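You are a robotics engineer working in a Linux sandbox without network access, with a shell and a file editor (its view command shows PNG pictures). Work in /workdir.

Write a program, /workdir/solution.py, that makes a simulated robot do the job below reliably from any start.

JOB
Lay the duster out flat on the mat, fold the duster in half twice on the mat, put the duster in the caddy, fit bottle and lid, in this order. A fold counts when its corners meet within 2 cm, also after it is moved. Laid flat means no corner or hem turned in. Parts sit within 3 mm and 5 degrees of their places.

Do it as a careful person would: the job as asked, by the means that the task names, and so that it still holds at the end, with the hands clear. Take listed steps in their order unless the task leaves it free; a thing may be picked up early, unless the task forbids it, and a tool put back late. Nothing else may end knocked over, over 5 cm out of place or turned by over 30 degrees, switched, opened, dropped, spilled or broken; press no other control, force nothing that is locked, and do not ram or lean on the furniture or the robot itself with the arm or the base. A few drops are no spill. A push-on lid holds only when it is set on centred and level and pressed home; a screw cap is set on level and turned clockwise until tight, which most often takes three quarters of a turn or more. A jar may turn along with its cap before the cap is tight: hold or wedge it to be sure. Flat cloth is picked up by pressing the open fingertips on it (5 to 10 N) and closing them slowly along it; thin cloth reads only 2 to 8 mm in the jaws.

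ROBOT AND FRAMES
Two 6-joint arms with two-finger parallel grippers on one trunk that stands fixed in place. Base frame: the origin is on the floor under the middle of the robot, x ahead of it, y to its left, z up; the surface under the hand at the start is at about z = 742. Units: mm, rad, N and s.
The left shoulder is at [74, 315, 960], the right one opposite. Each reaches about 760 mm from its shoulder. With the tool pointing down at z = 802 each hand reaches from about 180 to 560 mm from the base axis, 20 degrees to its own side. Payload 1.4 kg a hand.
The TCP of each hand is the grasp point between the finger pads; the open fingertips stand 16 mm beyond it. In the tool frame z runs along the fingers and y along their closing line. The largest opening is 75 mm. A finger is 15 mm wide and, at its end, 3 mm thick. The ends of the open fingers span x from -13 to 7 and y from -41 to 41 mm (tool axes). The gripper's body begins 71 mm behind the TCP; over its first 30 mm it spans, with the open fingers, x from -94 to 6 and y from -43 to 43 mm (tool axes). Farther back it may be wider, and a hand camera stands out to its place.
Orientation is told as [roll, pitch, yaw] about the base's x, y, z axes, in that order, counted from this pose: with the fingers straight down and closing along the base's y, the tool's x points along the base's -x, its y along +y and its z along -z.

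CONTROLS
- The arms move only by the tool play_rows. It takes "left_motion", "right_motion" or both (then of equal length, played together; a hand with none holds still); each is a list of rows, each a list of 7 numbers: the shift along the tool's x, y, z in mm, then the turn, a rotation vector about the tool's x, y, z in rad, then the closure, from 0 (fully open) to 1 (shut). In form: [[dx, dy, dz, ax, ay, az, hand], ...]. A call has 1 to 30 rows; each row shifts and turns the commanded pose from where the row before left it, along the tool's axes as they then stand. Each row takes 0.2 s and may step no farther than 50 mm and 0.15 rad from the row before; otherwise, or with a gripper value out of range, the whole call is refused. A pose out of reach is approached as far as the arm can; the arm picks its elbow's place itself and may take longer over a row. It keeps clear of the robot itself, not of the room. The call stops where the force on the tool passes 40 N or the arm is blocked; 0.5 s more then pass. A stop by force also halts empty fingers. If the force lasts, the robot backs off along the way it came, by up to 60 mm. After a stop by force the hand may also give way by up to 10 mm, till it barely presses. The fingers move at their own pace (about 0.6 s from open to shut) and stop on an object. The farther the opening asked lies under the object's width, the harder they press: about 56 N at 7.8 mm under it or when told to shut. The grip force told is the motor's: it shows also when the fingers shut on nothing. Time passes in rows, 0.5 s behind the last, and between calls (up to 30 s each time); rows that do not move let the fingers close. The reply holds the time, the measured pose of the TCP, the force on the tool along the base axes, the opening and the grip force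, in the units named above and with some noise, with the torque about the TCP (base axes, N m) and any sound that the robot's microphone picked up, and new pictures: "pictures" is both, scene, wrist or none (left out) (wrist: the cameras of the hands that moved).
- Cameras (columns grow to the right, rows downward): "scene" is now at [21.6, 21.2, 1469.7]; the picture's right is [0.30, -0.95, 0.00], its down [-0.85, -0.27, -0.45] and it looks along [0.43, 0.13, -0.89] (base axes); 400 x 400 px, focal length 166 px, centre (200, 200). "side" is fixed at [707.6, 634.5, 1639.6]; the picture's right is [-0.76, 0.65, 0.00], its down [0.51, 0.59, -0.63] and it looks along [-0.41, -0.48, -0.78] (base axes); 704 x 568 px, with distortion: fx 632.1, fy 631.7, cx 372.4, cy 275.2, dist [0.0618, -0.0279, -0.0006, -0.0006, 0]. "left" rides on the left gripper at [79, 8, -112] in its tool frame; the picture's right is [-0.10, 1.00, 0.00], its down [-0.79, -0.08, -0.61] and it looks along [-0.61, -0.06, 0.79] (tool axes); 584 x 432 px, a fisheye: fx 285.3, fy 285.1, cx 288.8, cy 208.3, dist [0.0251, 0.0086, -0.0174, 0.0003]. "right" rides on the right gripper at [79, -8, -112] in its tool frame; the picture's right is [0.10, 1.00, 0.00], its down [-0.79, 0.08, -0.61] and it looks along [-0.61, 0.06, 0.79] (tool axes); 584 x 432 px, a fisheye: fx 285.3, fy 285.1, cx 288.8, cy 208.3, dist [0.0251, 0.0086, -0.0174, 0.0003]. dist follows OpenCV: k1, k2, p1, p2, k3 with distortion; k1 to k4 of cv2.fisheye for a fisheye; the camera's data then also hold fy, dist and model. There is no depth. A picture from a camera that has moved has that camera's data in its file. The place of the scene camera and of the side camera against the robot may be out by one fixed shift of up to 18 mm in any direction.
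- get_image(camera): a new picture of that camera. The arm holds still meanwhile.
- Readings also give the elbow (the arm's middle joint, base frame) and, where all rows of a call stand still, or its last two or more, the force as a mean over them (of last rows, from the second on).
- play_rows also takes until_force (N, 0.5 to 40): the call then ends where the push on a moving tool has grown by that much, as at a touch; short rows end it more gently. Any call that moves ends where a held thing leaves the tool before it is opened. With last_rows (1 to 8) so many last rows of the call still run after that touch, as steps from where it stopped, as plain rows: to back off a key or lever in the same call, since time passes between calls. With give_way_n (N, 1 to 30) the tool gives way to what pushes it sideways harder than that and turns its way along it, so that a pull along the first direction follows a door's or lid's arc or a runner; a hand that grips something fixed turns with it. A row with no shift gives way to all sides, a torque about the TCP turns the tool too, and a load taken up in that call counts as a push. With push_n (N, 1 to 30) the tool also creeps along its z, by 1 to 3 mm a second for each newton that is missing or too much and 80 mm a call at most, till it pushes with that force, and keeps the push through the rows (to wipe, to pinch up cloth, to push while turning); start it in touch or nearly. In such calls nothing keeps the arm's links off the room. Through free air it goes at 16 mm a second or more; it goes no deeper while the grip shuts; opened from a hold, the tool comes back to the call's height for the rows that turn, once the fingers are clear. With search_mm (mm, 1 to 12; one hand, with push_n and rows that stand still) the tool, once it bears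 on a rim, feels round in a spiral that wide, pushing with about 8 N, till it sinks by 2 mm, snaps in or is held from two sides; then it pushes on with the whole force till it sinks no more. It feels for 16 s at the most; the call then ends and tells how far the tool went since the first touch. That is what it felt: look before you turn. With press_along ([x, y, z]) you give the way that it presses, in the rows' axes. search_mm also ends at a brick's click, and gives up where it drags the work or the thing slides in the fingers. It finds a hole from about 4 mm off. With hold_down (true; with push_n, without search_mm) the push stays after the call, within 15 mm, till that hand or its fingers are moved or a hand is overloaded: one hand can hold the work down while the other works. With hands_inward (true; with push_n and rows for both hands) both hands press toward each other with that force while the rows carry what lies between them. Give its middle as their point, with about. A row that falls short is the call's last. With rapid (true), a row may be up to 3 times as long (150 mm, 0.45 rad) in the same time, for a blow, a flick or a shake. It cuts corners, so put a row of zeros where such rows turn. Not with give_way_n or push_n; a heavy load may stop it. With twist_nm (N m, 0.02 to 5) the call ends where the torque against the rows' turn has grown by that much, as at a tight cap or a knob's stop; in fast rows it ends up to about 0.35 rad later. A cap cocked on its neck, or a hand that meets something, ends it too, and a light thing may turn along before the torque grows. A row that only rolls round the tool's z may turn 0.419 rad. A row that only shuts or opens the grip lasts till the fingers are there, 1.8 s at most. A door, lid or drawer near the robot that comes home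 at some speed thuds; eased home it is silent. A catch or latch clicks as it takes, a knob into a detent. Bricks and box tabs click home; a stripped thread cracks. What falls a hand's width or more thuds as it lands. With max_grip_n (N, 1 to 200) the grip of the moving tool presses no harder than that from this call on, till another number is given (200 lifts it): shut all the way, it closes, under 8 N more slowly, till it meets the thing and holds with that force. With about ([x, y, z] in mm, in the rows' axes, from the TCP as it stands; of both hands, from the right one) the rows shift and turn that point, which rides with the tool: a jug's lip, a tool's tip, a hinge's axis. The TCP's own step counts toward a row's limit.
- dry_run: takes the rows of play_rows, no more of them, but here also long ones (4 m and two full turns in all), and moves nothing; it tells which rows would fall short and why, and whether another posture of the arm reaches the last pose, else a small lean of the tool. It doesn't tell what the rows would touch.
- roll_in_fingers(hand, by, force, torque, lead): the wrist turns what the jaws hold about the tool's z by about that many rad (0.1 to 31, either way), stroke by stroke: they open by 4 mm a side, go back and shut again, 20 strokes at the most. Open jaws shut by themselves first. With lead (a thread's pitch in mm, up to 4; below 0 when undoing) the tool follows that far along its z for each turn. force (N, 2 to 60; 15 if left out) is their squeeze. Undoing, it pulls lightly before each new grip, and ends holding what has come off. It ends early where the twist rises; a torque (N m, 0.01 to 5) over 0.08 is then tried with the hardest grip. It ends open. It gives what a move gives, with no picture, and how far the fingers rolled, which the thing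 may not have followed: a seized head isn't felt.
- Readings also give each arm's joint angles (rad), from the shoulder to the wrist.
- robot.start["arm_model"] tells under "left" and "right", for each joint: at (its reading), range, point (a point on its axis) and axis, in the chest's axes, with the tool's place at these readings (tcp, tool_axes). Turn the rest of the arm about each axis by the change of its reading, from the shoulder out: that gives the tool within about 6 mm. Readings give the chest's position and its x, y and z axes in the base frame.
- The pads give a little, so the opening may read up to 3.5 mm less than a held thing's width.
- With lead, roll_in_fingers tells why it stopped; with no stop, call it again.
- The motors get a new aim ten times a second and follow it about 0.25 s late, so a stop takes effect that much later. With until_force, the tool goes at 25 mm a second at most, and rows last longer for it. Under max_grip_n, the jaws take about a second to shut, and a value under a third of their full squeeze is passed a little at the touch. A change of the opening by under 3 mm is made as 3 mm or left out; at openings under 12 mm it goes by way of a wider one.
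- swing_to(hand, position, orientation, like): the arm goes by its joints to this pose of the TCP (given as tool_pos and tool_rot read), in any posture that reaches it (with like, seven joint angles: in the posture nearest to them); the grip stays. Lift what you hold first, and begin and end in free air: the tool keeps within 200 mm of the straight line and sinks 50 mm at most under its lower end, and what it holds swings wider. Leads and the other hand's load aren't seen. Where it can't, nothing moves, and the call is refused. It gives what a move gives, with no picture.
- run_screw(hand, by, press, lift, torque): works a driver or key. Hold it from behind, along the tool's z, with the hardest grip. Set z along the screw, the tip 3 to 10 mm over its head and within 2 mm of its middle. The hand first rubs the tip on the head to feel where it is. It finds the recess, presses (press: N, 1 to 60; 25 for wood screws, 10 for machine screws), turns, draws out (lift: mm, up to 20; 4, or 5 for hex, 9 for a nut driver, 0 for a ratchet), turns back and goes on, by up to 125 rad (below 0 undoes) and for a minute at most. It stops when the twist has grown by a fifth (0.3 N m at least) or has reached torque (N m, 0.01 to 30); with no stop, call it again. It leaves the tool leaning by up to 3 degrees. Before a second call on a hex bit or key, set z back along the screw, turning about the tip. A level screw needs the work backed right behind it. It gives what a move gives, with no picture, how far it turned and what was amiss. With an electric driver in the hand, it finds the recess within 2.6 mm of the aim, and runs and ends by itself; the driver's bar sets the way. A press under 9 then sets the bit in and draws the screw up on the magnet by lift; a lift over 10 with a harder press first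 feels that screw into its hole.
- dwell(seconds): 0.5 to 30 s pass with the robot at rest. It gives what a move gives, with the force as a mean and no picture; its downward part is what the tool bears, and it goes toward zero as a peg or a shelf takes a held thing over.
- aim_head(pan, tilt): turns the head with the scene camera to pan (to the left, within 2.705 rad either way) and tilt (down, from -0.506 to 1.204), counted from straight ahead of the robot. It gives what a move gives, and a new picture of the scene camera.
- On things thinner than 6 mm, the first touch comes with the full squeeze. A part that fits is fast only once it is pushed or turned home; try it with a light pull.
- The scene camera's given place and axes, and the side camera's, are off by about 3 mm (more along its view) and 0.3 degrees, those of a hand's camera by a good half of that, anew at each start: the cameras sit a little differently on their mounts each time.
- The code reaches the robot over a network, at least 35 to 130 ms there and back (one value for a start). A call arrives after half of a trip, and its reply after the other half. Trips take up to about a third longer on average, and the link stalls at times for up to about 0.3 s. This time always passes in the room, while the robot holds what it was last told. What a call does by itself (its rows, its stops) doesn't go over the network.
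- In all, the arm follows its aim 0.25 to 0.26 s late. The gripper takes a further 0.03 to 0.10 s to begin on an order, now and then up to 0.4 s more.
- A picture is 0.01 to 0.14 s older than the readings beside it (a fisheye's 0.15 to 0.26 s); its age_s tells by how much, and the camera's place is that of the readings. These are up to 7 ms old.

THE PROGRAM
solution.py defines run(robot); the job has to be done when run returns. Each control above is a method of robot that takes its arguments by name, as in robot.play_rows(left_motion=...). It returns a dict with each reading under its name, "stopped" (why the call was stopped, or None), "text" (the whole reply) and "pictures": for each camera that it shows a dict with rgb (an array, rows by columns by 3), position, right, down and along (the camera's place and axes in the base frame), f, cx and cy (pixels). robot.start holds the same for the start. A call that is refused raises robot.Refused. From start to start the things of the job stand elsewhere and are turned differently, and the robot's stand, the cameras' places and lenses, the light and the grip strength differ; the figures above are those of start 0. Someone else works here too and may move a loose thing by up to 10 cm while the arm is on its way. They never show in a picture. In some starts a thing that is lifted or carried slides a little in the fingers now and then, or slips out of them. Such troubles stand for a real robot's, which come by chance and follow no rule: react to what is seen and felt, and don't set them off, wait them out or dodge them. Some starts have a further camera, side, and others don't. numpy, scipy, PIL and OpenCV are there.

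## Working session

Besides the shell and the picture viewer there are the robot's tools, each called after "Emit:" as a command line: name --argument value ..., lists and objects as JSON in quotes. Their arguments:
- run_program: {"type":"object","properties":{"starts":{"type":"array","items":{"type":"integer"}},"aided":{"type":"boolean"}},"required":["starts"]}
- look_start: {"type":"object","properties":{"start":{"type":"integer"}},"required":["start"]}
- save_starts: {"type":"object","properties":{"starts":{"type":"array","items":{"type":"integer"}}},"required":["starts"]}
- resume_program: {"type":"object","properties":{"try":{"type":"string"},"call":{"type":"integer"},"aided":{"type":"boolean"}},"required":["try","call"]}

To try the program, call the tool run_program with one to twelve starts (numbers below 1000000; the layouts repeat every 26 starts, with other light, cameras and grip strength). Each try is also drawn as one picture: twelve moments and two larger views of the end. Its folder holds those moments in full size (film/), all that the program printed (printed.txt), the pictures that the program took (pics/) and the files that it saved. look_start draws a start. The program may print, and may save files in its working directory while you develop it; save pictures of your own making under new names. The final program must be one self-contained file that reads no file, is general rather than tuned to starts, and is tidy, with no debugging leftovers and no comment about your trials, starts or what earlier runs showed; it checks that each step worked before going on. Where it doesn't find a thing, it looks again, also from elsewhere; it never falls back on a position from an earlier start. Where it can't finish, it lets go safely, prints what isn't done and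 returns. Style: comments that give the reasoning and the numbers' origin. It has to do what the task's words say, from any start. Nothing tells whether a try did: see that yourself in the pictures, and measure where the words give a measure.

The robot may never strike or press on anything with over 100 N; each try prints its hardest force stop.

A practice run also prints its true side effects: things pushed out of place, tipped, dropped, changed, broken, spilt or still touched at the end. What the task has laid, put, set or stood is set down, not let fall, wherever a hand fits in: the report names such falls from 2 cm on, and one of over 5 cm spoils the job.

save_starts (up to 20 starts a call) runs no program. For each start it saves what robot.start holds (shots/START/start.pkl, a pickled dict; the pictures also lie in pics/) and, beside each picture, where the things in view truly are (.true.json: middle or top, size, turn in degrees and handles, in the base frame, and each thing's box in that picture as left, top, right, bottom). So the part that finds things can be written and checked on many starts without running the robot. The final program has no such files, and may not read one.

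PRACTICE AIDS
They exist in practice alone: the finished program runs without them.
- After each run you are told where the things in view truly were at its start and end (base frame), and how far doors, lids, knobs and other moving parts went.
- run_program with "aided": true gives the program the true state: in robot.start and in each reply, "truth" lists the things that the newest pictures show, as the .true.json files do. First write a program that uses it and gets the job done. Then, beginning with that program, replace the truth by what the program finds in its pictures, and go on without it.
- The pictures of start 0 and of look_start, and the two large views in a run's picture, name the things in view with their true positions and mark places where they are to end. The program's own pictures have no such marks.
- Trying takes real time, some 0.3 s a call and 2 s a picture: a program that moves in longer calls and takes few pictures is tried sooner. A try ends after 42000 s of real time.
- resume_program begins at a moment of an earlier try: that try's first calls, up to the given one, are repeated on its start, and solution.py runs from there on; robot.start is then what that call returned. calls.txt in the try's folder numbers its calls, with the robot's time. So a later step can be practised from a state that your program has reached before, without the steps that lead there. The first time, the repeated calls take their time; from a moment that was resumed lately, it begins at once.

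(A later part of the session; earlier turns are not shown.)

View /workdir/v/a.png

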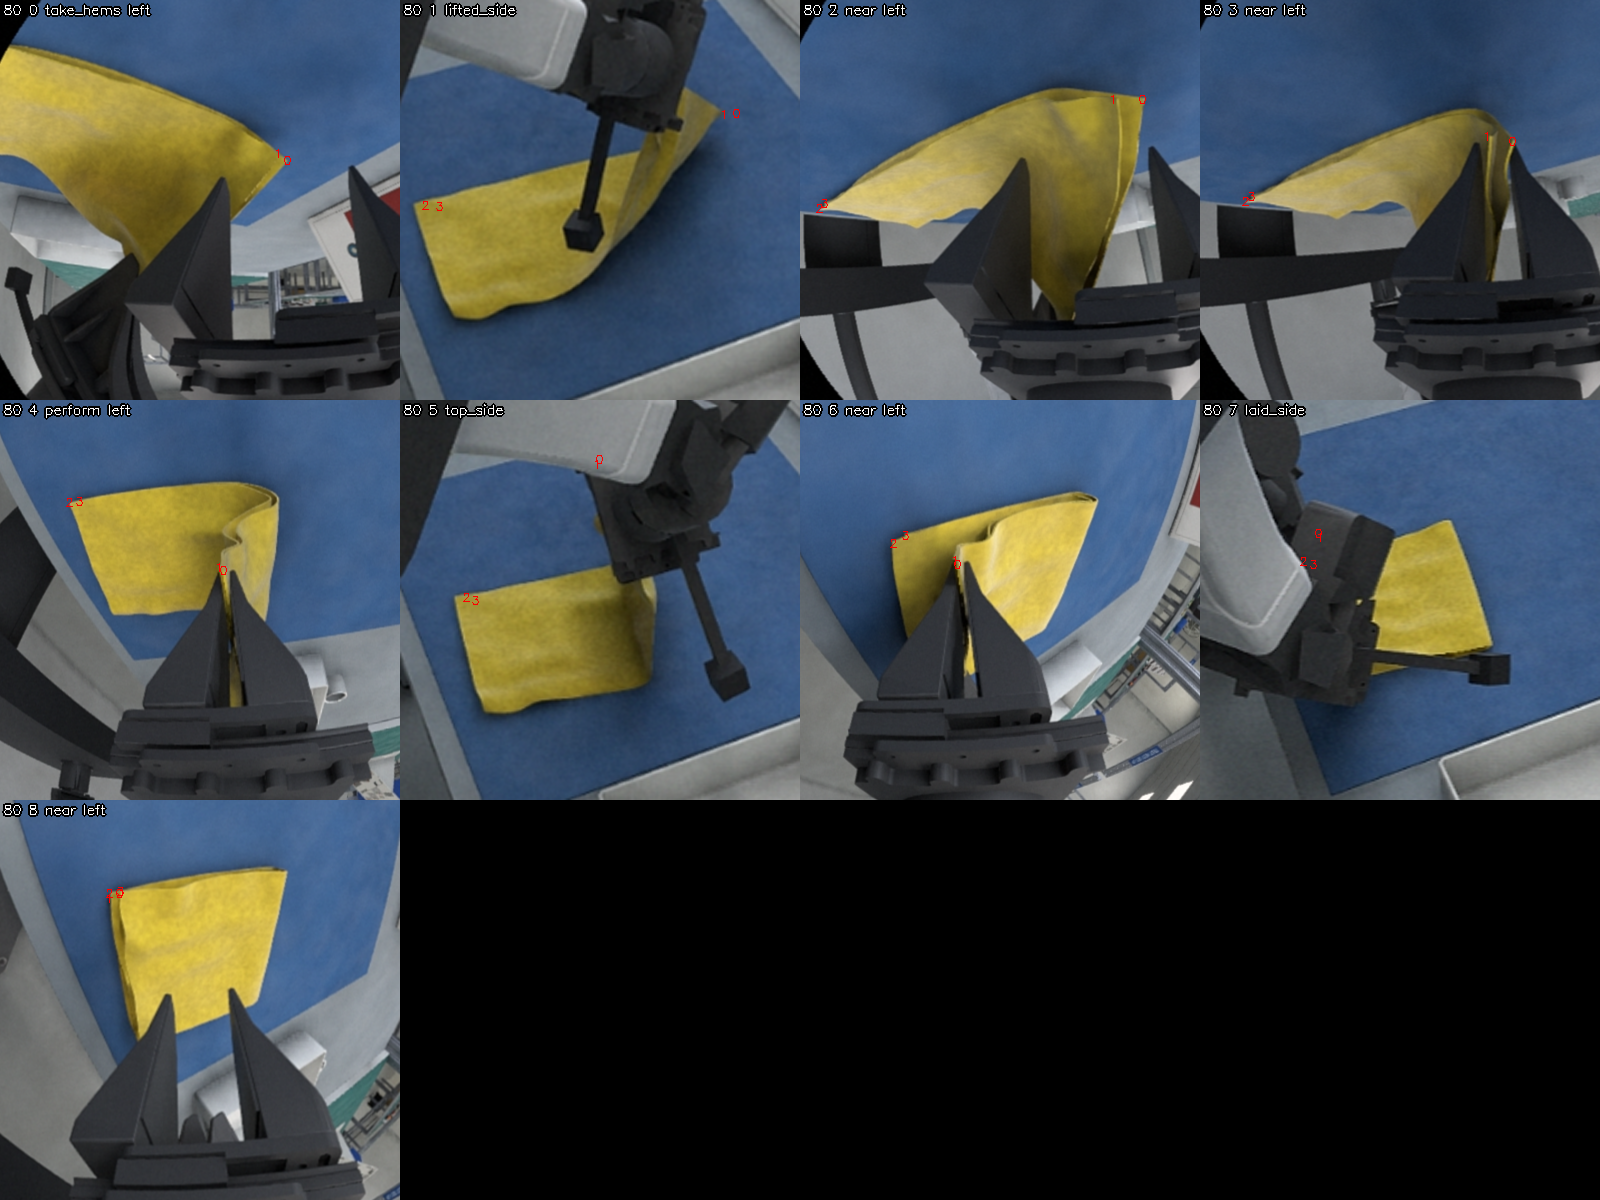

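```bash
cd /workdir; cp -r src old/src_051; cat src/p08_opening.py
```

```text
# ----------------------------------------------------------------------------
# Opening the duster out
# ----------------------------------------------------------------------------

def work_square(rig):
    """Where the duster is laid out: well on the mat, and as near both arms as that allows."""
    return Square(rig.floor.nearest((410, 0), DUSTER / 2 + 22), rig.floor.yaw, DUSTER / 2)


def shake(rig, hands):
    """Flaps the hanging duster to and fro; folds that only friction keeps fall open."""
    beats = [(-35, 70), (35, 0), (-35, 70), (35, 0), (-35, 70), (0, 0)]
    rig.follow([poses_of(rig.shifted(hands, at(ahead * rig.floor.axes[0], up))) for ahead, up in np.repeat(beats, 2, axis=0)],
               still=4, rapid=True)


def draw_out(rig, hand):
    """Lifts the duster by one hand and trails it across the mat, ending low and still holding it."""
    floor, stance = rig.floor, rig.arms[hand].stance
    near, wide = max(floor.local(np.array([310.0, 0.0]))[0], -150), SIDE[hand] * (floor.half[1] - 30)
    start, end, middle = floor.place((near + 150, -wide)), floor.place((near, wide)), work_square(rig).centre
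    park(rig, [OTHER[hand]])

    def over(place, height, yaw, most=1.8, pitch=0.0):
        return {hand: Stance(at(place, MAT_Z + height), wrist_yaw(hand, place, yaw, most), pitch)}

    # It is lifted over the middle of the mat, where a slip does no harm. Its diagonal is 417 mm.
    rig.line((over((stance.tips[:2] + middle) / 2, max(200, stance.tips[2] - MAT_Z), stance.yaw), 35), (over(middle, 425, stance.yaw, 0.8), 40))
    if hand in holding(rig):
        shake(rig, [hand])
        back = heading(start - end)
        rig.line((over(start, 425, back, 0.3), 40), still=1)
        # At the end the hand leans away from the duster, to make room for the other.
        rig.line((over(start + 100 * unit(end - start), 385, back, 0.5), 30), (over(end, 70, back, 1.0, 0.6), 30))


class Spreading(TwoHands):
    """The way in which both hands, from these stances, lift the duster, stretch it and lay it down.

    `overhang` tells how far the held hem is beyond each hand's jaws."""

    TOP = DUSTER + 20

    def __init__(self, rig, stances, body, grips=None):
        super().__init__(stances)
        self.rig, self.floor = rig, rig.floor
        self.twist = wrap(self.floor.yaw + np.pi / 2 - self.line)
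        # The held hem is drawn away from the robot or toward it, whichever keeps the same
        # face up: turning the duster over would twist the corners in the jaws.
        self.way = 1 if cross2(along(self.line), body - self.middle) > -25 else -1
        self.overhang = dict.fromkeys(SIDE, 20.0)
        if grips:
            out = -self.way * left_of(unit((grips["left"].spot.tip - grips["right"].spot.tip)[:2]))
            self.overhang = {hand: np.clip(grip.overhang(out), 10, 62) for hand, grip in grips.items()}
        beyond = np.mean([*self.overhang.values()])
        # Along the mat: the duster ends 22 mm inside its edge, or where the hands can still stand upright.
        # A run of 400 mm drags the free hem 100 mm, as far as the arms' reach and the leaflet allow.
        origin = self.floor.local(np.zeros(2))[0]
        edge = self.floor.half[0] - 22
        self.end = self.way * np.clip(self.way * (origin + 395) + 130, DUSTER - edge - beyond, edge - beyond)
        self.start = np.clip(self.end - 400 * self.way, origin + 200, min(MAT_HALF + 15, origin + 720))
        self.hang = np.clip(self.start, origin + 300, origin + 480)
        self.length = DUSTER - beyond

    def over(self, middle, height, twist, width):
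        """Hands that are near each other lean apart."""
        inward = -0.6 * ramp(width, 280, 170) * along(self.line + twist)
        return {hand: stance.swung(SIDE[hand] * inward) for hand, stance in super().over(middle, height, twist, width).items()}

    def hold_at(self, ahead, height, width):
        """The hold so far along the mat; a wide one moves toward the mat's middle."""
        play = max(self.floor.half[1] - 30 - max(width, DUSTER) / 2, 0)
        middle = self.floor.place((ahead, np.clip(self.floor.local(np.zeros(2))[1], -play, play)))
        return self.over(middle, height, self.twist, width)

    def lift(self):
        width = max(self.width - 12, min(self.width, 220), 160)
        top = self.hold_at(self.hang, self.TOP, width)
        centre = (top["left"].tips + top["right"].tips)[:2] / 2
        return [(self.over(self.middle + (centre - self.middle) * share, height, share * self.twist, width), 35)
                for share, height in ((0.1, 120), (0.4, 220), (0.8, 290))] + [(top, 35)]

    def landing(self, width):
        """The stances at the end, and how far the hands must turn against the duster to have them."""
        ends, cost = self.hold_at(self.end, 3, width), 0.0
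        for hand, stance in ends.items():
            stance = stance.moved(at(self.way * (DUSTER - self.length - self.overhang[hand]) * self.floor.axes[0], 0))
            found = stances_at(self.rig, hand, stance.tips, [stance.yaw], [stance.pitch] if width < 220 else PITCHES)
            ends[hand] = found[0][1] if found else stance
            cost += abs(wrap(ends[hand].yaw - bearing(hand, stance.tips)) - self.yaw(hand, stance.tips, self.twist)) + (not found)
        if self.rig.stance_gap(ends) < 0:
            return self.hold_at(self.end, 5, width), cost + 1
        return ends, cost

    def is_clear(self):
        return all(self.rig.stance_gap(stances) > -8 for stances in straight(self.stances, self.lift()))

    def stretch(self):
        """Parts the hands until the soft arms stay behind their command, and tells the width.

        While it is less than a hem's, they pull harder: a fold may be all that holds."""
        arms = self.rig.arms
        width = norm(arms["left"].stance.tips - arms["right"].stance.tips)
        while width < DUSTER * np.sqrt(2) and len(holding(self.rig)) == 2:
            width += 22
            self.rig.line((self.hold_at(self.hang, self.TOP, width), 12), still=1)
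            reached = norm(arms["left"].tips() - arms["right"].tips())
            if width - reached > (13 if reached > 245 else 32):
                return max(reached - (4 if reached > 245 else 10), 150)
        return width

    def run(self):
        """Ends on the mat, still holding, and tells how wide the hold is."""
        rig, way = self.rig, self.way
        rig.line(*self.lift())
        width = self.stretch()
        if len(holding(rig)) < 2:
            return 0
        ends, cost = self.landing(width)
        back, out = at(-way * self.floor.axes[0], 0), at(self.floor.axes[1], 0)
        flap = max(DUSTER - self.length - 21, 20)    # what hangs over in front, beyond the top of the pinched loop
        say('lay way', way, 'start', float(self.start), 'end', float(self.end), 'twist', self.twist, 'width', width, 'overhang', np.array([*self.overhang.values()]), 'cost', float(cost)) #DEV

        def near_end(behind, height, inward=0.0):
            return {hand: s.moved(behind * back + height * UP - inward * SIDE[hand] * out) for hand, s in ends.items()}

        # The free hem meets the mat while the hands move on, so it trails instead of curling under.
        # For the same reason the hands back up as the held hem comes down.
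        rig.line((self.hold_at(self.start, self.length + 20, width), 30),
                 (self.hold_at(self.start + 120 * way, self.length - 45, width), 26),
                 (near_end(0, flap + 22), 30), (near_end(0, flap - 6), 10), (near_end(0.8 * flap, 2, 2), 6))
        return width


def best_pair(rig, duster, least, pinched):
    """Grips for both hands on what is most likely one hem, or None if no pair is worth `least`.

    Once the duster lies fairly open, only a hem of full length has both its corners free. The
    corners that were `pinched` last are better left to hang and trail, which smooths them."""
    pairs, fairly_open = [], ramp(duster.spread, 0.55, 0.7)
    for i, a in enumerate(duster.corners[:5]):
        for b in duster.corners[i + 1:9]:
            length = norm(a.tip - b.tip)
            worth = a.quality * (0.35 + 0.65 * ramp(b.quality, 0, 0.8))
            worth *= 0.3 + 0.7 * ramp(duster.bulge(a.tip, b.tip), 30, 12)
            worth *= 0.15 + 0.85 * ramp(length, 170 + 65 * fairly_open, 265 + 18 * fairly_open) * ramp(length, 330, 307)
            worth *= (1 - 0.15 * fairly_open) ** sum(norm(c.tip[:2] - place[:2]) < 75 for c in (a, b) for place in pinched)
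            if worth > least and 200 < length < 370:
                pairs += [(worth, a, b), (worth, b, a)]
    best = least, None
    for worth, left, right in sorted(pairs, key=lambda p: -p[0]):
        if worth <= best[0] or left.tip[1] < right.tip[1] - 110:
            continue
        choices = [{"left": a, "right": b} for a in spot_grips(rig, "left", left, toward=(right.tip - left.tip)[:2])[:7]
                   for b in spot_grips(rig, "right", right, toward=(left.tip - right.tip)[:2])[:7]]
        for grips in sorted(choices, key=lambda grips: grips["left"].cost + grips["right"].cost)[:18]:
            spreading = Spreading(rig, {hand: grip.shut() for hand, grip in grips.items()}, duster.centre, grips)
            value = worth * np.exp(-0.1 * (grips["left"].cost + grips["right"].cost) - 0.06 * abs(spreading.twist))
            if value > best[0]:
                value *= np.exp(-0.25 * spreading.landing(260)[1])
            if value > best[0] and grips_gap(rig, grips) > 0 and spreading.is_clear():
                best = value, grips
    say('pair', best[0], least) #DEV
    return best[1]


def best_first_grip(rig, duster, hem):
    """One hand's grip on the likeliest corner, or on its longer hem; the hand on the mat's side trails it out more easily."""
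    best = 0.0, None
    for corner in duster.corners[:6]:
        longer = int(np.argmax(corner.runs))
        spot = corner.hem_spot(longer, min(corner.runs[longer] - 25, 110)) if hem and corner.runs[longer] > 75 else corner
        for hand in SIDE:
            for grip in spot_grips(rig, hand, spot)[:1]:
                value = corner.quality * np.exp(-0.25 * grip.cost + SIDE[hand] * (rig.mat.centre[1] - 40) / 500)
                best = max(best, (value, {hand: grip}), key=lambda b: b[0])
    return best[1]


def best_second_grip(rig, hand, duster):
    """The free hand's grip on the trailed-out duster: the held corner's neighbour, if that shows.

    The opposite corner would give two stacked triangles, so a point on one of its hems is taken instead.
    If the duster is still a lump, its far end will do, as the stretch opens it."""
    held, best = rig.arms[OTHER[hand]].stance, (0.0, None)
    end = duster.border[np.argmax(np.linalg.norm(duster.border - held.tips[:2], axis=1))]
    spots = [(0.03, Spot(end, unit(end - held.tips[:2]), duster.eye))]
    for corner in duster.corners[:8]:
        length = norm(corner.tip - held.tips)
        if length > 335:
            spots.append((0.15 * corner.quality, corner))
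            spots += [(corner.quality * (0.3 + 0.6 * ramp(run, 75, 155)), corner.hem_spot(hem, min(run - 25, 130)))
                      for hem, run in enumerate(corner.runs) if run >= 75]
        elif length > 130:
            neighbour = ramp(length, 215, 245) * ramp(length, 305, 280)
            spots.append((corner.quality * (0.2 + 0.4 * ramp(length, 130, 205) + 1.6 * neighbour), corner))
    for worth, spot in sorted(spots, key=lambda s: -s[0]):
        for grip in spot_grips(rig, hand, spot)[:8] if worth > best[0] else []:
            spreading = Spreading(rig, {hand: grip.shut(), OTHER[hand]: held}, duster.centre)
            if grips_gap(rig, {hand: grip}) > 0 and spreading.is_clear():
                best = max(best, (worth * np.exp(-0.15 * grip.cost), {hand: grip}), key=lambda b: b[0])
                break
    say('second', best[0], [(round(float(w), 2), int(norm(s.tip - held.tips))) for w, s in spots]) #DEV
    return best[1]


def fetch(rig):
    """Finds the duster in the caddy or anywhere on the table, and trails it back onto the mat."""
    def finder(view, place):
        try:
            duster = Duster([view], place.centre, 230)
        except Failed:
            return None
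        return duster if rig.mat.local(duster.centre)[0] < MAT_HALF else None   # the leaflet shows a duster too

    duster = search(rig, "duster", finder, [Square(rig.caddy.centre, 0, 150)] + table_places(rig, -1))
    others = [box for name, (box, _) in rig.room.items() if name not in ("caddy", "lid")]
    contour = duster.border.astype(np.float32)

    def worth(place):
        """Well inside its outline, and clear of the caddy's walls and the other things."""
        clear = min(abs(rig.caddy.outside(place)), *(box.distance(place) for box in others))
        return min(cv2.pointPolygonTest(contour, place, True), 30) + min(clear, 55) - 0.02 * norm(place - duster.centre)

    place = np.array(max(product(*np.linspace(contour.min(0), contour.max(0), 21).T), key=worth), float)
    hand = "left" if place[1] > 0 else "right"
    park(rig, [OTHER[hand]])
    grip = Grip(None, Stance(at(place, MAT_Z + 3), bearing(hand, place)), 44, np.zeros(2), 0)
    if pinch(rig, {hand: grip}):
        rig.line(({hand: rig.arms[hand].stance.raised_to(MAT_Z + 380)}, 30))
        draw_out(rig, hand)
        set_down(rig)


def spread_once(rig, duster, stuck, pinched):
    """One round of opening the duster out. Every round tends to free more of its hem and corners."""
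    best = duster.corners[0].quality if duster.corners else 0
    least = max(best * (0.2 - 0.17 * ramp(duster.spread, 0.4, 0.8)), 0.02)
    grips = None if stuck else best_pair(rig, duster, least, pinched)
    if grips is None:
        grips = best_first_grip(rig, duster, hem=stuck % 2 == 0 and stuck > 0)
        if grips is None:
            raise Failed("no corner of the duster is in reach")
        park(rig, [hand for hand in SIDE if hand not in grips])
    if len(take_hold(rig, grips)) == 1:
        draw_out(rig, holding(rig)[0])
    for last in (False, False, True):
        if len(holding(rig)) == 1:
            free, grips = OTHER[holding(rig)[0]], None
            duster = survey(rig, [free], Square(work_square(rig).place((-20, 30 * SIDE[free])), 0, 150), 380)
            second = duster and best_second_grip(rig, free, duster)
            if second:
                take_hold(rig, second)
        if len(holding(rig)) < 2:
            break
        width = Spreading(rig, {hand: arm.stance for hand, arm in rig.arms.items()}, duster.centre, grips).run()
        if len(holding(rig)) < 2:
            break
        if last or width < DUSTER + 20:
            let_go(rig, SIDE)
            break
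        # Held wider than a hem, it lies as two stacked triangles, and their tip is next to both held corners.
        free = min(SIDE, key=lambda hand: getattr(rig.arms[hand].grip.spot, "quality", 0) - (rig.arms[hand].width > 2.9))
        say('diagonal', width, 'free', free) #DEV
        let_go(rig, [free])
        rig.line(({OTHER[free]: rig.arms[OTHER[free]].stance.moved(15 * UP).swung(-0.3 * SIDE[OTHER[free]] * rig.floor.axes[1])}, 10))
    # With one hand left on it, it is trailed out and set down rather than dropped.
    for hand in holding(rig):
        if rig.arms[hand].stance.tips[2] > MAT_Z + 100:
            draw_out(rig, hand)
    set_down(rig)


class Hem:
    """One of the four sides of a duster that lies roughly square, from its outline's farthest points."""

    def __init__(self, duster, tips, index):
        a, b, c, d = np.roll(tips, -index, axis=0)
        self.ends, self.way, self.lack = (a, b), unit(b - a), DUSTER - norm(b - a)
        self.out, self.bulge = -left_of(self.way), duster.bulge(a, b)
        self.slack = DUSTER - (norm(c - b) + norm(a - d)) / 2   # what the duster lacks behind this hem


def hems_of(duster, mat):
    tips = duster.tips(duster.rectangle(mat.axes[0]))
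    return [Hem(duster, tips, index) for index in range(4)]


def iron(rig, hem, outward):
    """Shut fingertips press on both corners of a hem, drag it outward and then pull it taut.

    That draws out ridges and pleats, and makes none of its own, as a pinch would. They then dab
    their way out over the corners, which flattens a tip that curls up.
    Where a corner is out of reach, that hand takes a point of the hem further in."""
    outward, lack = np.clip(rig.floor.room(hem.ends, hem.out) - 16, 0, outward), np.clip(hem.lack, 0, 70)
    # It is also drawn sideways if an end is off the mat, or would be once it is taut.
    rooms = [rig.floor.room(hem.ends, apart) - 12 - lack / 2 for apart in (-hem.way, hem.way)]
    aside = (np.clip(-rooms[0], 0, max(rooms[1], 0)) - np.clip(-rooms[1], 0, max(rooms[0], 0))) * hem.way
    for insets in sorted(product((11, 55, 100), repeat=2), key=sum)[:6]:
        strokes = [Stroke(at(end - inset * apart - 11 * hem.out, MAT_Z + 2),
                          [outward * hem.out + aside + 5 * apart, 6 * hem.out + (14 + lack / 2) * apart], [7.5 * (hem.out + apart)] * 2)
                   for end, apart, inset in zip(hem.ends, (-hem.way, hem.way), insets)]
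        plan = plan_strokes(rig, SIDE, strokes)
        if plan:
            say('IRON', *hem.ends, 'lack', hem.lack, 'bulge', hem.bulge, 'slack', float(hem.slack), 'outward', float(outward), 'aside', aside, 'insets', insets) #DEV
            make_strokes(rig, plan, 4, 0.6)
            return True
    say('IRON', *hem.ends, 'lack', hem.lack, 'cost inf') #DEV
    return False


class Opener:
    """Chooses the next step toward a flat duster, and remembers what has been tried."""

    def __init__(self, rig):
        self.rig = rig
        self.before, self.stuck = 0.0, 0
        self.pinched, self.ironed = [], []     # where the hands last held it; the ways it has been ironed since

    def hems_to_iron(self, duster):
        """The hem that was held comes first, as the slack lies there; then the worst of the others.

        Each corner is ironed once at least. A hem is ironed twice only where little is left to do."""
        hems = hems_of(duster, self.rig.mat)
        if duster.spread < 0.7 or max(max(hem.lack, 1.5 * hem.bulge) for hem in hems) > 95 or len(self.ironed) >= 4 + 2 * (duster.spread > 0.93):
            return
        for hem in hems:
            hem.done = sum(hem.out @ way > 0.7 for way in self.ironed)
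            hem.held = bool(self.pinched) and hem.out @ unit(np.mean(self.pinched, axis=0)[:2] - duster.centre) > 0.7
            hem.off = 8 - self.rig.floor.room(duster.border, -hem.out)
        for index, hem in enumerate(hems):
            hem.fresh = (not hem.done) * ((not hems[index - 1].done) + (not hems[index - 3].done))   # corners not yet ironed
            if hem.held and not hem.done:
                yield hem, max(hem.slack + 12, hem.off + 10, 15)
        for hem in sorted(hems, key=lambda hem: 15 * hem.done - hem.lack - hem.bulge - 4 * hem.fresh):
            flawed = hem.lack > 9 or hem.bulge > 7 or hem.off > 4 or self.rig.mat.outside(np.array(hem.ends)).max() > -3
            if (flawed and hem.done <= (duster.spread > 0.93)) or hem.fresh == max(1, *(other.fresh for other in hems)):
                yield hem, max(hem.bulge + 8, hem.off + 10)

    def is_done(self, duster):
        """A corner or hem that is turned in shortens a side or bends it by 20 mm or more; less than that are ripples.

        Those are ironed out too, as long as that promises to help."""
        hems, mat = hems_of(duster, self.rig.mat), self.rig.mat
        say('flat?', 'lack', np.array([h.lack for h in hems]), 'bulge', np.array([h.bulge for h in hems]), 'out', float(mat.outside(duster.border).max()), 'yaw', heading(hems[0].way)) #DEV
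        return (not duster.unseen and duster.spread > 0.965 and mat.outside(duster.border).max() < 0
                and all(max(hem.lack, 1.3 * hem.bulge) < 15 for hem in hems) and not any(self.hems_to_iron(duster)))

    def step(self, duster):
        for hem, outward in self.hems_to_iron(duster):
            self.ironed.append(hem.out)
            if iron(self.rig, hem, outward):
                return
        if self.is_done(duster):    # what was left to iron is out of reach
            return
        # A round that opened nothing would only repeat itself: two layers were pinched as one.
        failed = duster.spread < min(self.before + 0.03, 0.62) or (abs(duster.spread - self.before) < 0.004 and duster.spread < 0.9)
        self.stuck, self.before, self.ironed = self.stuck + failed, 0.0 if failed else duster.spread, []
        spread_once(self.rig, duster, self.stuck * failed, self.pinched)
        self.pinched = [arm.tips() for arm in self.rig.arms.values()]
```

```bash
cd /workdir; python3 sm.py 050 | cut -c1-900
```

```text
74 .20 d.21 dL+.45 L+.43 dL+.49 dL+dL-.72 L+.80 i.89 i.93 i.96 i.98 i1.00 F[148x306]15/21@684 F[151x152]32@756 CF[149x151]16@821 .24
75 .22 dL+.42 L+.38 dL-.61 L+.83 i.93 i.96 i.99 i.99 i.99 i1.00 L-.90 i.97 i1.00 i.97 i.97 i.99 i1.00 F[145x300]10/17@721 F[153x144]30@788 CF[78x156]28@854
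76 .19 dL+.49 dL+.54 dL+.53 dL+dL-.38 L-.39 dL+.44 dL+.50 L-.86 i.97 i.98 i.95 i.96 i.99 i.99
77 .22 dL-.49 L+.92 i.93 i.97 i.98 i.97 i1.00 i1.00 L-.97 i.99 i1.00 i.99 i1.00 F[145x305]9/10@581 F[153x146]22@647 CF[142x158]20@711 .20 dL-.59
78 .20 dL+.48 L-.84 i.91 i.96 i.96 i.96 xi.99 F[146x303]13/21@401 F[148x148]39@465 .27 dL+.55 L-.86 i.98 i.98 i1.00 i.98 i1.00 i.98 F[147x302]10/22@829 F[150x147]26@895
79 .23 dL+.73 L-.83 i.87 i.90 i.98 i.99 i1.00 F[146x301]9/12@376 F[140x148]27@481 CF[137x153]35@543 .20 dL+dL-.82 i.92 i.96 i.97 i.98 i.98
80 .22 dL+dL-.84 i.86 i.91 i.96 i.97 i.99 F[145x298]7/12@375 F[174x146]69@468 .30 dL+.23 dL+.52 L-.93 i.96 i.99 i.98 i1.00 i1.00 F[146x295]9/16@873
81 .21 dL+.51 L-.57 dL+.50 dL+dL-.84 i.97 i.99 i.99 i!.99 !!.40 dL+.33 dL+.46 L+.69 L-.92 i.95
82 .25 dL+.26 dL+.67 L-.87 i.97 i1.00 i.99 i.99 i1.00 F[146x296]2/4@456 F[151x144]55@533 .27 dL+.37 dL+.53 dL+.69 L-.89 i.94
83 .21 dL+.37 dL+.47 L-.60 dL+.65 L-.79 i.83 i.88 i.95 xi.97 i.99 L+.81 i.91 i.93 xi.96 i.97 i.98 L-.88 i.96 i!.98 i1.00
84 .20 dL+.31 dL+.40 dL+dL-.88 i.95 i.99 F[146x298]3/17@451 F[150x147]34@531 CF[137x155]30@596 .19 dL-.54 L+.72 i.81 i.87 i.91
85 .25 dL+.47 L-.83 i.92 i.95 i.97 i.95 i.97 L+.87 i.93 i.97 i.99 i.99 F[148x299]6/30@549 F[146x156]42@622 .27 dL+.29 dL+dL-.76 i.82
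```

```bash
cd /workdir; for s in 75 76 77 83; do echo == $s; grep -E "ROUND|flat\?|IRON" runs/050_start$s/dev.txt | awk '/ROUND/{r=$0; keep=($6>0.9)} keep' | sed -E 's/gaps \[([^]]*)\].*/g \1/; s/IRON \[[^]]*\] \[[^]]*\]/IRON/; s/ yaw.*//; s/ aside.*insets/ ins/; s/^\[[0-9]+ /[/' | tr -s ' ' | awk '/ROUND/{printf "\n"} {printf "%s | ", $0}' | sed -E 's/\| \[[0-9]+s\]/|/g; s/ROUND [0-9]+ spread//; s/(\.[0-9])[0-9]+/\1/4g' | cut -c1-250; done
```

```text
== 75

[337s]  0.92 true 0.93 top 757.00 g 284.9 295.1 279.2 282.7 411.8 395.5 | flat? lack [20.6 16. 9.3 17.8] bulge [8.3 7.7 3.7 3.1] out -31.2 | flat? lack [20.6 16. 9.3 17.8] bulge [8.3 7.7 3.7 3.1] out -31.2 | IRON lack 20.5 bulge 8.2 slack 16.9 outwar
[368s]  0.95 true 0.96 top 757.00 g 293.1 290.2 277.7 286. 413.3 397.3 | flat? lack [15.6 15.2 12.4 7.9] bulge [ 6.2 11.7 3.6 6.5] out -9.1 | flat? lack [15.6 15.2 12.4 7.9] bulge [ 6.2 11.7 3.6 6.5] out -9.1 | IRON lack 12.4 bulge 3.5 slack 11.5 out
[395s]  0.97 true 0.99 top 754.00 g 294. 296.2 285.1 280.3 412.8 404.1 | flat? lack [20.7 8. 7.1 5.7] bulge [5.1 8. 3.3 4. ] out -24.1 | flat? lack [20.7 8. 7.1 5.7] bulge [5.1 8. 3.3 4. ] out -24.1 | IRON lack 20.6 bulge 5.0 slack 6.8 outward 8.6 in
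[427s]  0.98 true 0.99 top 754.00 g 292.4 293.2 284.6 287.2 413.3 405.  | flat? lack [13.3 7.7 7.3 6.6] bulge [6.9 8.2 2.1 3.5] out -12.1 | flat? lack [13.3 7.7 7.3 6.6] bulge [6.9 8.2 2.1 3.5] out -12.1 | IRON lack 7.6 bulge 8.2 slack 10.2 outward 1
[451s]  0.98 true 0.99 top 754.00 g 291.9 294.5 287. 286. 412.3 407.5 | flat? lack [14.9 1.5 7.3 9.5] bulge [ 2.4 11.6 4. 5.3] out -13.2 | flat? lack [14.9 1.5 7.3 9.5] bulge [ 2.4 11.6 4. 5.3] out -13.2 | IRON lack 9.5 bulge 5.3 slack 11.1 outward 1
[475s]  0.99 true 1.00 top 754.00 g 294.7 296.2 285. 289.3 414.2 409.6 | flat? lack [ 1.5 13.1 5.8 4.9] bulge [11.7 3.2 2.4 3.3] out -14.1 | flat? lack [ 1.5 13.1 5.8 4.9] bulge [11.7 3.2 2.4 3.3] out -14.1 | flat? lack [ 1.5 13.1 5.8 4.9] bulge [11.
[544s]  0.96 true 0.97 top 755.00 g 295.2 296.4 286.5 277.1 414.8 401.6 | flat? lack [23.5 9.6 8.8 4.4] bulge [10.2 8.4 4.7 2.3] out -9.2 | flat? lack [23.5 9.6 8.8 4.4] bulge [10.2 8.4 4.7 2.3] out -9.2 | IRON lack 23.5 bulge 10.1 slack 7.0 outward 
[572s]  0.98 true 1.00 top 754.00 g 293. 294. 286. 288.3 415.8 405.2 | flat? lack [13.6 4.3 8.8 5.5] bulge [4.4 9.6 3.6 1.7] out -5.4 | flat? lack [13.6 4.3 8.8 5.5] bulge [4.4 9.6 3.6 1.7] out -5.4 | IRON lack 4.3 bulge 9.6 slack 11.2 outward 17.6 i
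[598s]  0.97 true 0.97 top 754.00 g 288. 297.2 286.2 283.3 418.6 397.5 | flat? lack [17.6 8.9 7.1 12.3] bulge [5.8 9.2 4.1 2.1] out -18.9 | flat? lack [17.6 8.9 7.1 12.3] bulge [5.8 9.2 4.1 2.1] out -18.9 | IRON lack 17.6 bulge 5.8 slack 10.5 outward
[628s]  0.97 true 0.97 top 753.00 g 292.2 293. 284.5 286.1 420.1 396.7 | flat? lack [ 5.1 10.3 9.5 7.5] bulge [11. 2. 3.3 2.1] out -6.7 | flat? lack [ 5.1 10.3 9.5 7.5] bulge [11. 2. 3.3 2.1] out -6.7 | IRON lack 9.5 bulge 3.3 slack 8.9 outward 11.3 
[656s]  0.98 true 0.99 top 753.00 g 294. 297. 290.2 282.1 417.2 405.2 | flat? lack [19.6 5.6 4.8 3.6] bulge [3.1 7.8 3.3 2.6] out -27.7 | flat? lack [19.6 5.6 4.8 3.6] bulge [3.1 7.8 3.3 2.6] out -27.7 | IRON lack 5.6 bulge 7.7 slack 12.1 outward 15.
[682s]  0.99 true 1.00 top 754.00 g 292.5 295.3 287.1 287.1 417.9 403.6 | flat? lack [14.3 3.1 6.6 6.6] bulge [ 3.4 10.3 2.7 3.3] out -16.8 | flat? lack [14.3 3.1 6.6 6.6] bulge [ 3.4 10.3 2.7 3.3] out -16.8 | 
== 76

[718s]  0.95 true 0.97 top 761.00 g 272.7 279.6 277.8 279. 412.6 370.3 | flat? lack [19.3 24.3 24.1 7.6] bulge [ 5.9 6.9 10. 16.1] out 5.2 | flat? lack [19.3 24.3 24.1 7.6] bulge [ 5.9 6.9 10. 16.1] out 5.2 | IRON lack 24.3 bulge 6.9 slack 21.7 outwa
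[744s]  0.96 true 0.98 top 761.00 g 271.5 273.9 291.7 283.2 413.4 377.4 | flat? lack [ 8. 13.9 24.9 11.8] bulge [ 5.9 3.8 6.4 15.3] out -21.1 | flat? lack [ 8. 13.9 24.9 11.8] bulge [ 5.9 3.8 6.4 15.3] out -21.1 | IRON lack 24.9 bulge 6.3 slack 12.8 
[776s]  0.94 true 0.95 top 761.00 g 262.1 273.6 287.2 286.1 412.4 369.8 | flat? lack [12.1 14.8 36.3 11.2] bulge [ 5.4 2.6 10.2 16.1] out -14.1 | flat? lack [12.1 14.8 36.3 11.2] bulge [ 5.4 2.6 10.2 16.1] out -14.1 | IRON lack 36.2 bulge 10.1 slack 
[815s]  0.95 true 0.96 top 761.00 g 266.6 273.8 285.6 282.7 408. 374.8 | flat? lack [12. 16. 29.4 13.3] bulge [ 6.1 6.8 9.3 11.7] out 19.7 | flat? lack [12. 16. 29.4 13.3] bulge [ 6.1 6.8 9.3 11.7] out 19.7 | IRON lack 12.0 bulge 6.1 slack 14.6 outwa
[842s]  0.98 true 0.99 top 761.00 g 269.5 279.2 291.7 283.2 411.9 381.6 | flat? lack [ 6.6 13.7 26. 4.6] bulge [ 2.2 6.4 7.5 16. ] out 11.2 | flat? lack [ 6.6 13.7 26. 4.6] bulge [ 2.2 6.4 7.5 16. ] out 11.2 | IRON lack 4.6 bulge 16.0 slack 16.3 outw
[868s]  0.97 true 0.99 top 761.00 g 271.8 282.1 289.9 282.1 411.5 383.9 | flat? lack [ 7.5 15. 18.1 7.4] bulge [3.8 7.2 7.3 6.7] out 14.7 | flat? lack [ 7.5 15. 18.1 7.4] bulge [3.8 7.2 7.3 6.7] out 14.7 | flat? lack [ 7.5 15. 18.1 7.4] bulge [3.8 7.
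== 77

[180s]  0.91 true 0.92 top 764.00 g 246.1 283.1 295.1 295.1 407.3 382.6 | flat? lack [ 3.7 18.4 51.9 5.3] bulge [ 5.6 12.8 13.9 5.7] out -16.8 | flat? lack [ 3.7 18.4 51.9 5.3] bulge [ 5.6 12.8 13.9 5.7] out -16.8 | IRON lack 18.3 bulge 12.7 slack 27
[212s]  0.93 true 0.93 top 763.00 g 250. 294.7 292.1 295. 409.4 390.3 | flat? lack [ 7.3 4.1 48.3 3.6] bulge [ 4.7 8.1 13.9 5.2] out -14.8 | flat? lack [ 7.3 4.1 48.3 3.6] bulge [ 4.7 8.1 13.9 5.2] out -14.8 | IRON lack 48.3 bulge 13.9 slack 3.8 outw
[247s]  0.97 true 0.97 top 754.00 g 285.4 287.1 291.1 295. 419.4 399.5 | flat? lack [ 6.2 11.2 15.1 5.7] bulge [3.8 5.6 4.6 3.5] out -31.8 | flat? lack [ 6.2 11.2 15.1 5.7] bulge [3.8 5.6 4.6 3.5] out -31.8 | IRON lack 6.2 bulge 3.8 slack 8.4 outward
[276s]  0.97 true 0.98 top 755.00 g 279.3 292. 294.1 297.2 415.4 406.6 | flat? lack [ 6.1 7.8 18.6 2.7] bulge [2.9 7.5 8.8 2.1] out -23.0 | flat? lack [ 6.1 7.8 18.6 2.7] bulge [2.9 7.5 8.8 2.1] out -23.0 | IRON lack 18.6 bulge 8.8 slack 5.2 outward 
[310s]  0.97 true 0.97 top 755.00 g 294.2 285.8 285.7 296.8 411.4 410.5 | flat? lack [13.9 11.9 7.9 2. ] bulge [1.9 3.8 8.5 3.5] out 4.8 | flat? lack [13.9 11.9 7.9 2. ] bulge [1.9 3.8 8.5 3.5] out 4.8 | IRON lack 1.9 bulge 3.5 slack 10.9 outward 22.
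[338s]  0.99 true 1.00 top 750.00 g 295.4 290.6 287.1 297.2 412.1 415.4 | flat? lack [11.1 9. 5.6 2.8] bulge [2.6 4.8 5.7 3. ] out -17.0 | flat? lack [11.1 9. 5.6 2.8] bulge [2.6 4.8 5.7 3. ] out -17.0 | IRON lack 9.0 bulge 4.7 slack 8.3 outward 7.8 
[365s]  1.00 true 1.00 top 750.00 g 295.7 293.6 292.5 295.3 417.3 415.1 | flat? lack [5.3 5.1 3.4 3.9] bulge [2.2 2.2 4.3 3. ] out 0.8 | flat? lack [5.3 5.1 3.4 3.9] bulge [2.2 2.2 4.3 3. ] out 0.8 | flat? lack [5.3 5.1 3.4 3.9] bulge [2.2 2.2 4.3 3.
[412s]  0.96 true 0.97 top 762.00 g 285.4 292.2 275.1 297. 410.1 403.1 | flat? lack [23.7 6.1 12.5 5.3] bulge [4.7 4.2 6.2 8.7] out -52.1 | flat? lack [23.7 6.1 12.5 5.3] bulge [4.7 4.2 6.2 8.7] out -52.1 | IRON lack 5.2 bulge 8.7 slack 18.1 outward 
[444s]  0.99 true 0.99 top 751.00 g 297. 294. 281.1 297.4 414.4 412.5 | flat? lack [18.9 5.5 2.6 2.4] bulge [3.6 6. 4.9 2.4] out -51.0 | flat? lack [18.9 5.5 2.6 2.4] bulge [3.6 6. 4.9 2.4] out -51.0 | IRON lack 18.8 bulge 3.5 slack 3.9 outward 11.5 
[472s]  1.00 true 1.00 top 750.00 g 292. 295.2 296. 295.1 420.1 413.  | flat? lack [4.4 4.3 8.3 5. ] bulge [5.9 4.6 2.7 2.4] out -41.8 | flat? lack [4.4 4.3 8.3 5. ] bulge [5.9 4.6 2.7 2.4] out -41.8 | IRON lack 8.3 bulge 2.7 slack 4.6 outward 10.7 i
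[502s]  0.99 true 0.99 top 750.00 g 295. 296. 289. 296.1 418.6 413.  | flat? lack [10.9 3.8 4.3 3.9] bulge [9.1 4.7 2.3 3.1] out -51.8 | flat? lack [10.9 3.8 4.3 3.9] bulge [9.1 4.7 2.3 3.1] out -51.8 | IRON lack 10.9 bulge 9.1 slack 3.8 outward 17.1
[532s]  1.00 true 1.00 top 749.00 g 292.1 298.2 294. 294.1 418.7 414.6 | flat? lack [6.2 1. 7.1 4.7] bulge [3.6 4.3 1.4 3.2] out -38.8 | flat? lack [6.2 1. 7.1 4.7] bulge [3.6 4.3 1.4 3.2] out -38.8 | 
== 83

[497s]  0.94 true 0.95 top 770.00 g 289.4 287.9 281.4 261.4 411.6 379.2 | flat? lack [11. 9.4 35. 19.1] bulge [ 4.8 4.1 12. 18.4] out -10.2 | flat? lack [11. 9.4 35. 19.1] bulge [ 4.8 4.1 12. 18.4] out -10.2 | IRON lack 35.0 cost inf | IRON lack 19.0
[530s]  0.96 true 0.97 top 753.00 g 287. 292.6 280.1 267.5 406.8 389.6 | flat? lack [ 4.3 13.8 35. 4. ] bulge [ 6.2 5.9 5.8 12.6] out -12.2 | flat? lack [ 4.3 13.8 35. 4. ] bulge [ 6.2 5.9 5.8 12.6] out -12.2 | IRON lack 13.8 bulge 5.9 slack 19.6 out
[556s]  0.98 true 0.99 top 753.00 g 292.7 290.5 281.2 287.2 413.6 400.5 | flat? lack [ 9.1 6. 15.7 11.2] bulge [3.8 4.3 3.1 9.4] out -11.3 | flat? lack [ 9.1 6. 15.7 11.2] bulge [3.8 4.3 3.1 9.4] out -11.3 | flat? lack [ 9.1 6. 15.7 11.2] bulge [3.8 
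[630s]  0.91 true 0.91 top 765.00 g 271.7 249.4 283.5 283.5 409.4 357.4 | flat? lack [38.4 17.2 17.3 11.4] bulge [9.9 6.7 5.5 6.1] out -9.3 | flat? lack [38.4 17.2 17.3 11.4] bulge [9.9 6.7 5.5 6.1] out -9.3 | IRON lack 38.3 bulge 9.9 slack 14.3 outw
[658s]  0.92 true 0.93 top 765.00 g 269.2 256.9 289.8 285.6 413.4 362.8 | flat? lack [36.2 12.6 17.5 3.9] bulge [5.1 6.6 5.2 8.2] out -7.9 | flat? lack [36.2 12.6 17.5 3.9] bulge [5.1 6.6 5.2 8.2] out -7.9 | IRON lack 17.5 cost inf | IRON lack 3.8 bu
[690s]  0.95 true 0.96 top 765.00 g 267.1 275.4 294.4 293.4 416.4 381.3 | flat? lack [30.7 12.6 7.4 3.5] bulge [ 4.4 14. 5.4 3.2] out -14.1 | flat? lack [30.7 12.6 7.4 3.5] bulge [ 4.4 14. 5.4 3.2] out -14.1 | IRON lack 30.6 bulge 4.3 slack 8.0 outwa
[717s]  0.96 true 0.97 top 758.00 g 271.1 287.7 293.5 293.5 415.1 394.6 | flat? lack [15.9 18. 6.6 4. ] bulge [4.6 8.6 5.6 4. ] out -8.6 | flat? lack [15.9 18. 6.6 4. ] bulge [4.6 8.6 5.6 4. ] out -8.6 | IRON lack 18.0 bulge 8.5 slack 11.2 outward 0.
[743s]  0.97 true 0.98 top 755.00 g 282.5 287.9 290.6 289.1 414.2 398.8 | flat? lack [10.6 17.1 11.2 6.3] bulge [11.7 6.5 3.1 3.9] out -7.6 | flat? lack [10.6 17.1 11.2 6.3] bulge [11.7 6.5 3.1 3.9] out -7.6 | flat? lack [10.6 17.1 11.2 6.3] bulge [1
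[826s]  0.95 true 0.96 top 757.00 g 285. 264.3 293.9 296.6 407.3 398.  | flat? lack [36.7 12.9 1.9 6.3] bulge [8.5 7.1 6.9 2.8] out -20.6 | flat? lack [36.7 12.9 1.9 6.3] bulge [8.5 7.1 6.9 2.8] out -20.6 | IRON lack 36.6 bulge 8.5 slack 9.5 outward 
[856s]  0.98 true 0.98 top 754.00 g 282. 286.4 294.1 288.5 419.1 394.3 | flat? lack [18.8 9.1 13.2 2.7] bulge [ 2.8 12.9 3.4 2.8] out -1.9 | flat? lack [18.8 9.1 13.2 2.7] bulge [ 2.8 12.9 3.4 2.8] out -1.9 | IRON lack 9.0 bulge 12.8 slack 16.0 outwa
[882s]  0.99 true 1.00 top 755.00 g 284.1 284.6 292. 296.2 421.5 396.1 | flat? lack [17. 4.1 4.7 3.7] bulge [ 2.8 11.9 4. 2. ] out -10.6 | flat? lack [17. 4.1 4.7 3.7] bulge [ 2.8 11.9 4. 2. ] out -10.6 | IRON lack 17.0 bulge 2.7 slack 3.9 outward 0.
```

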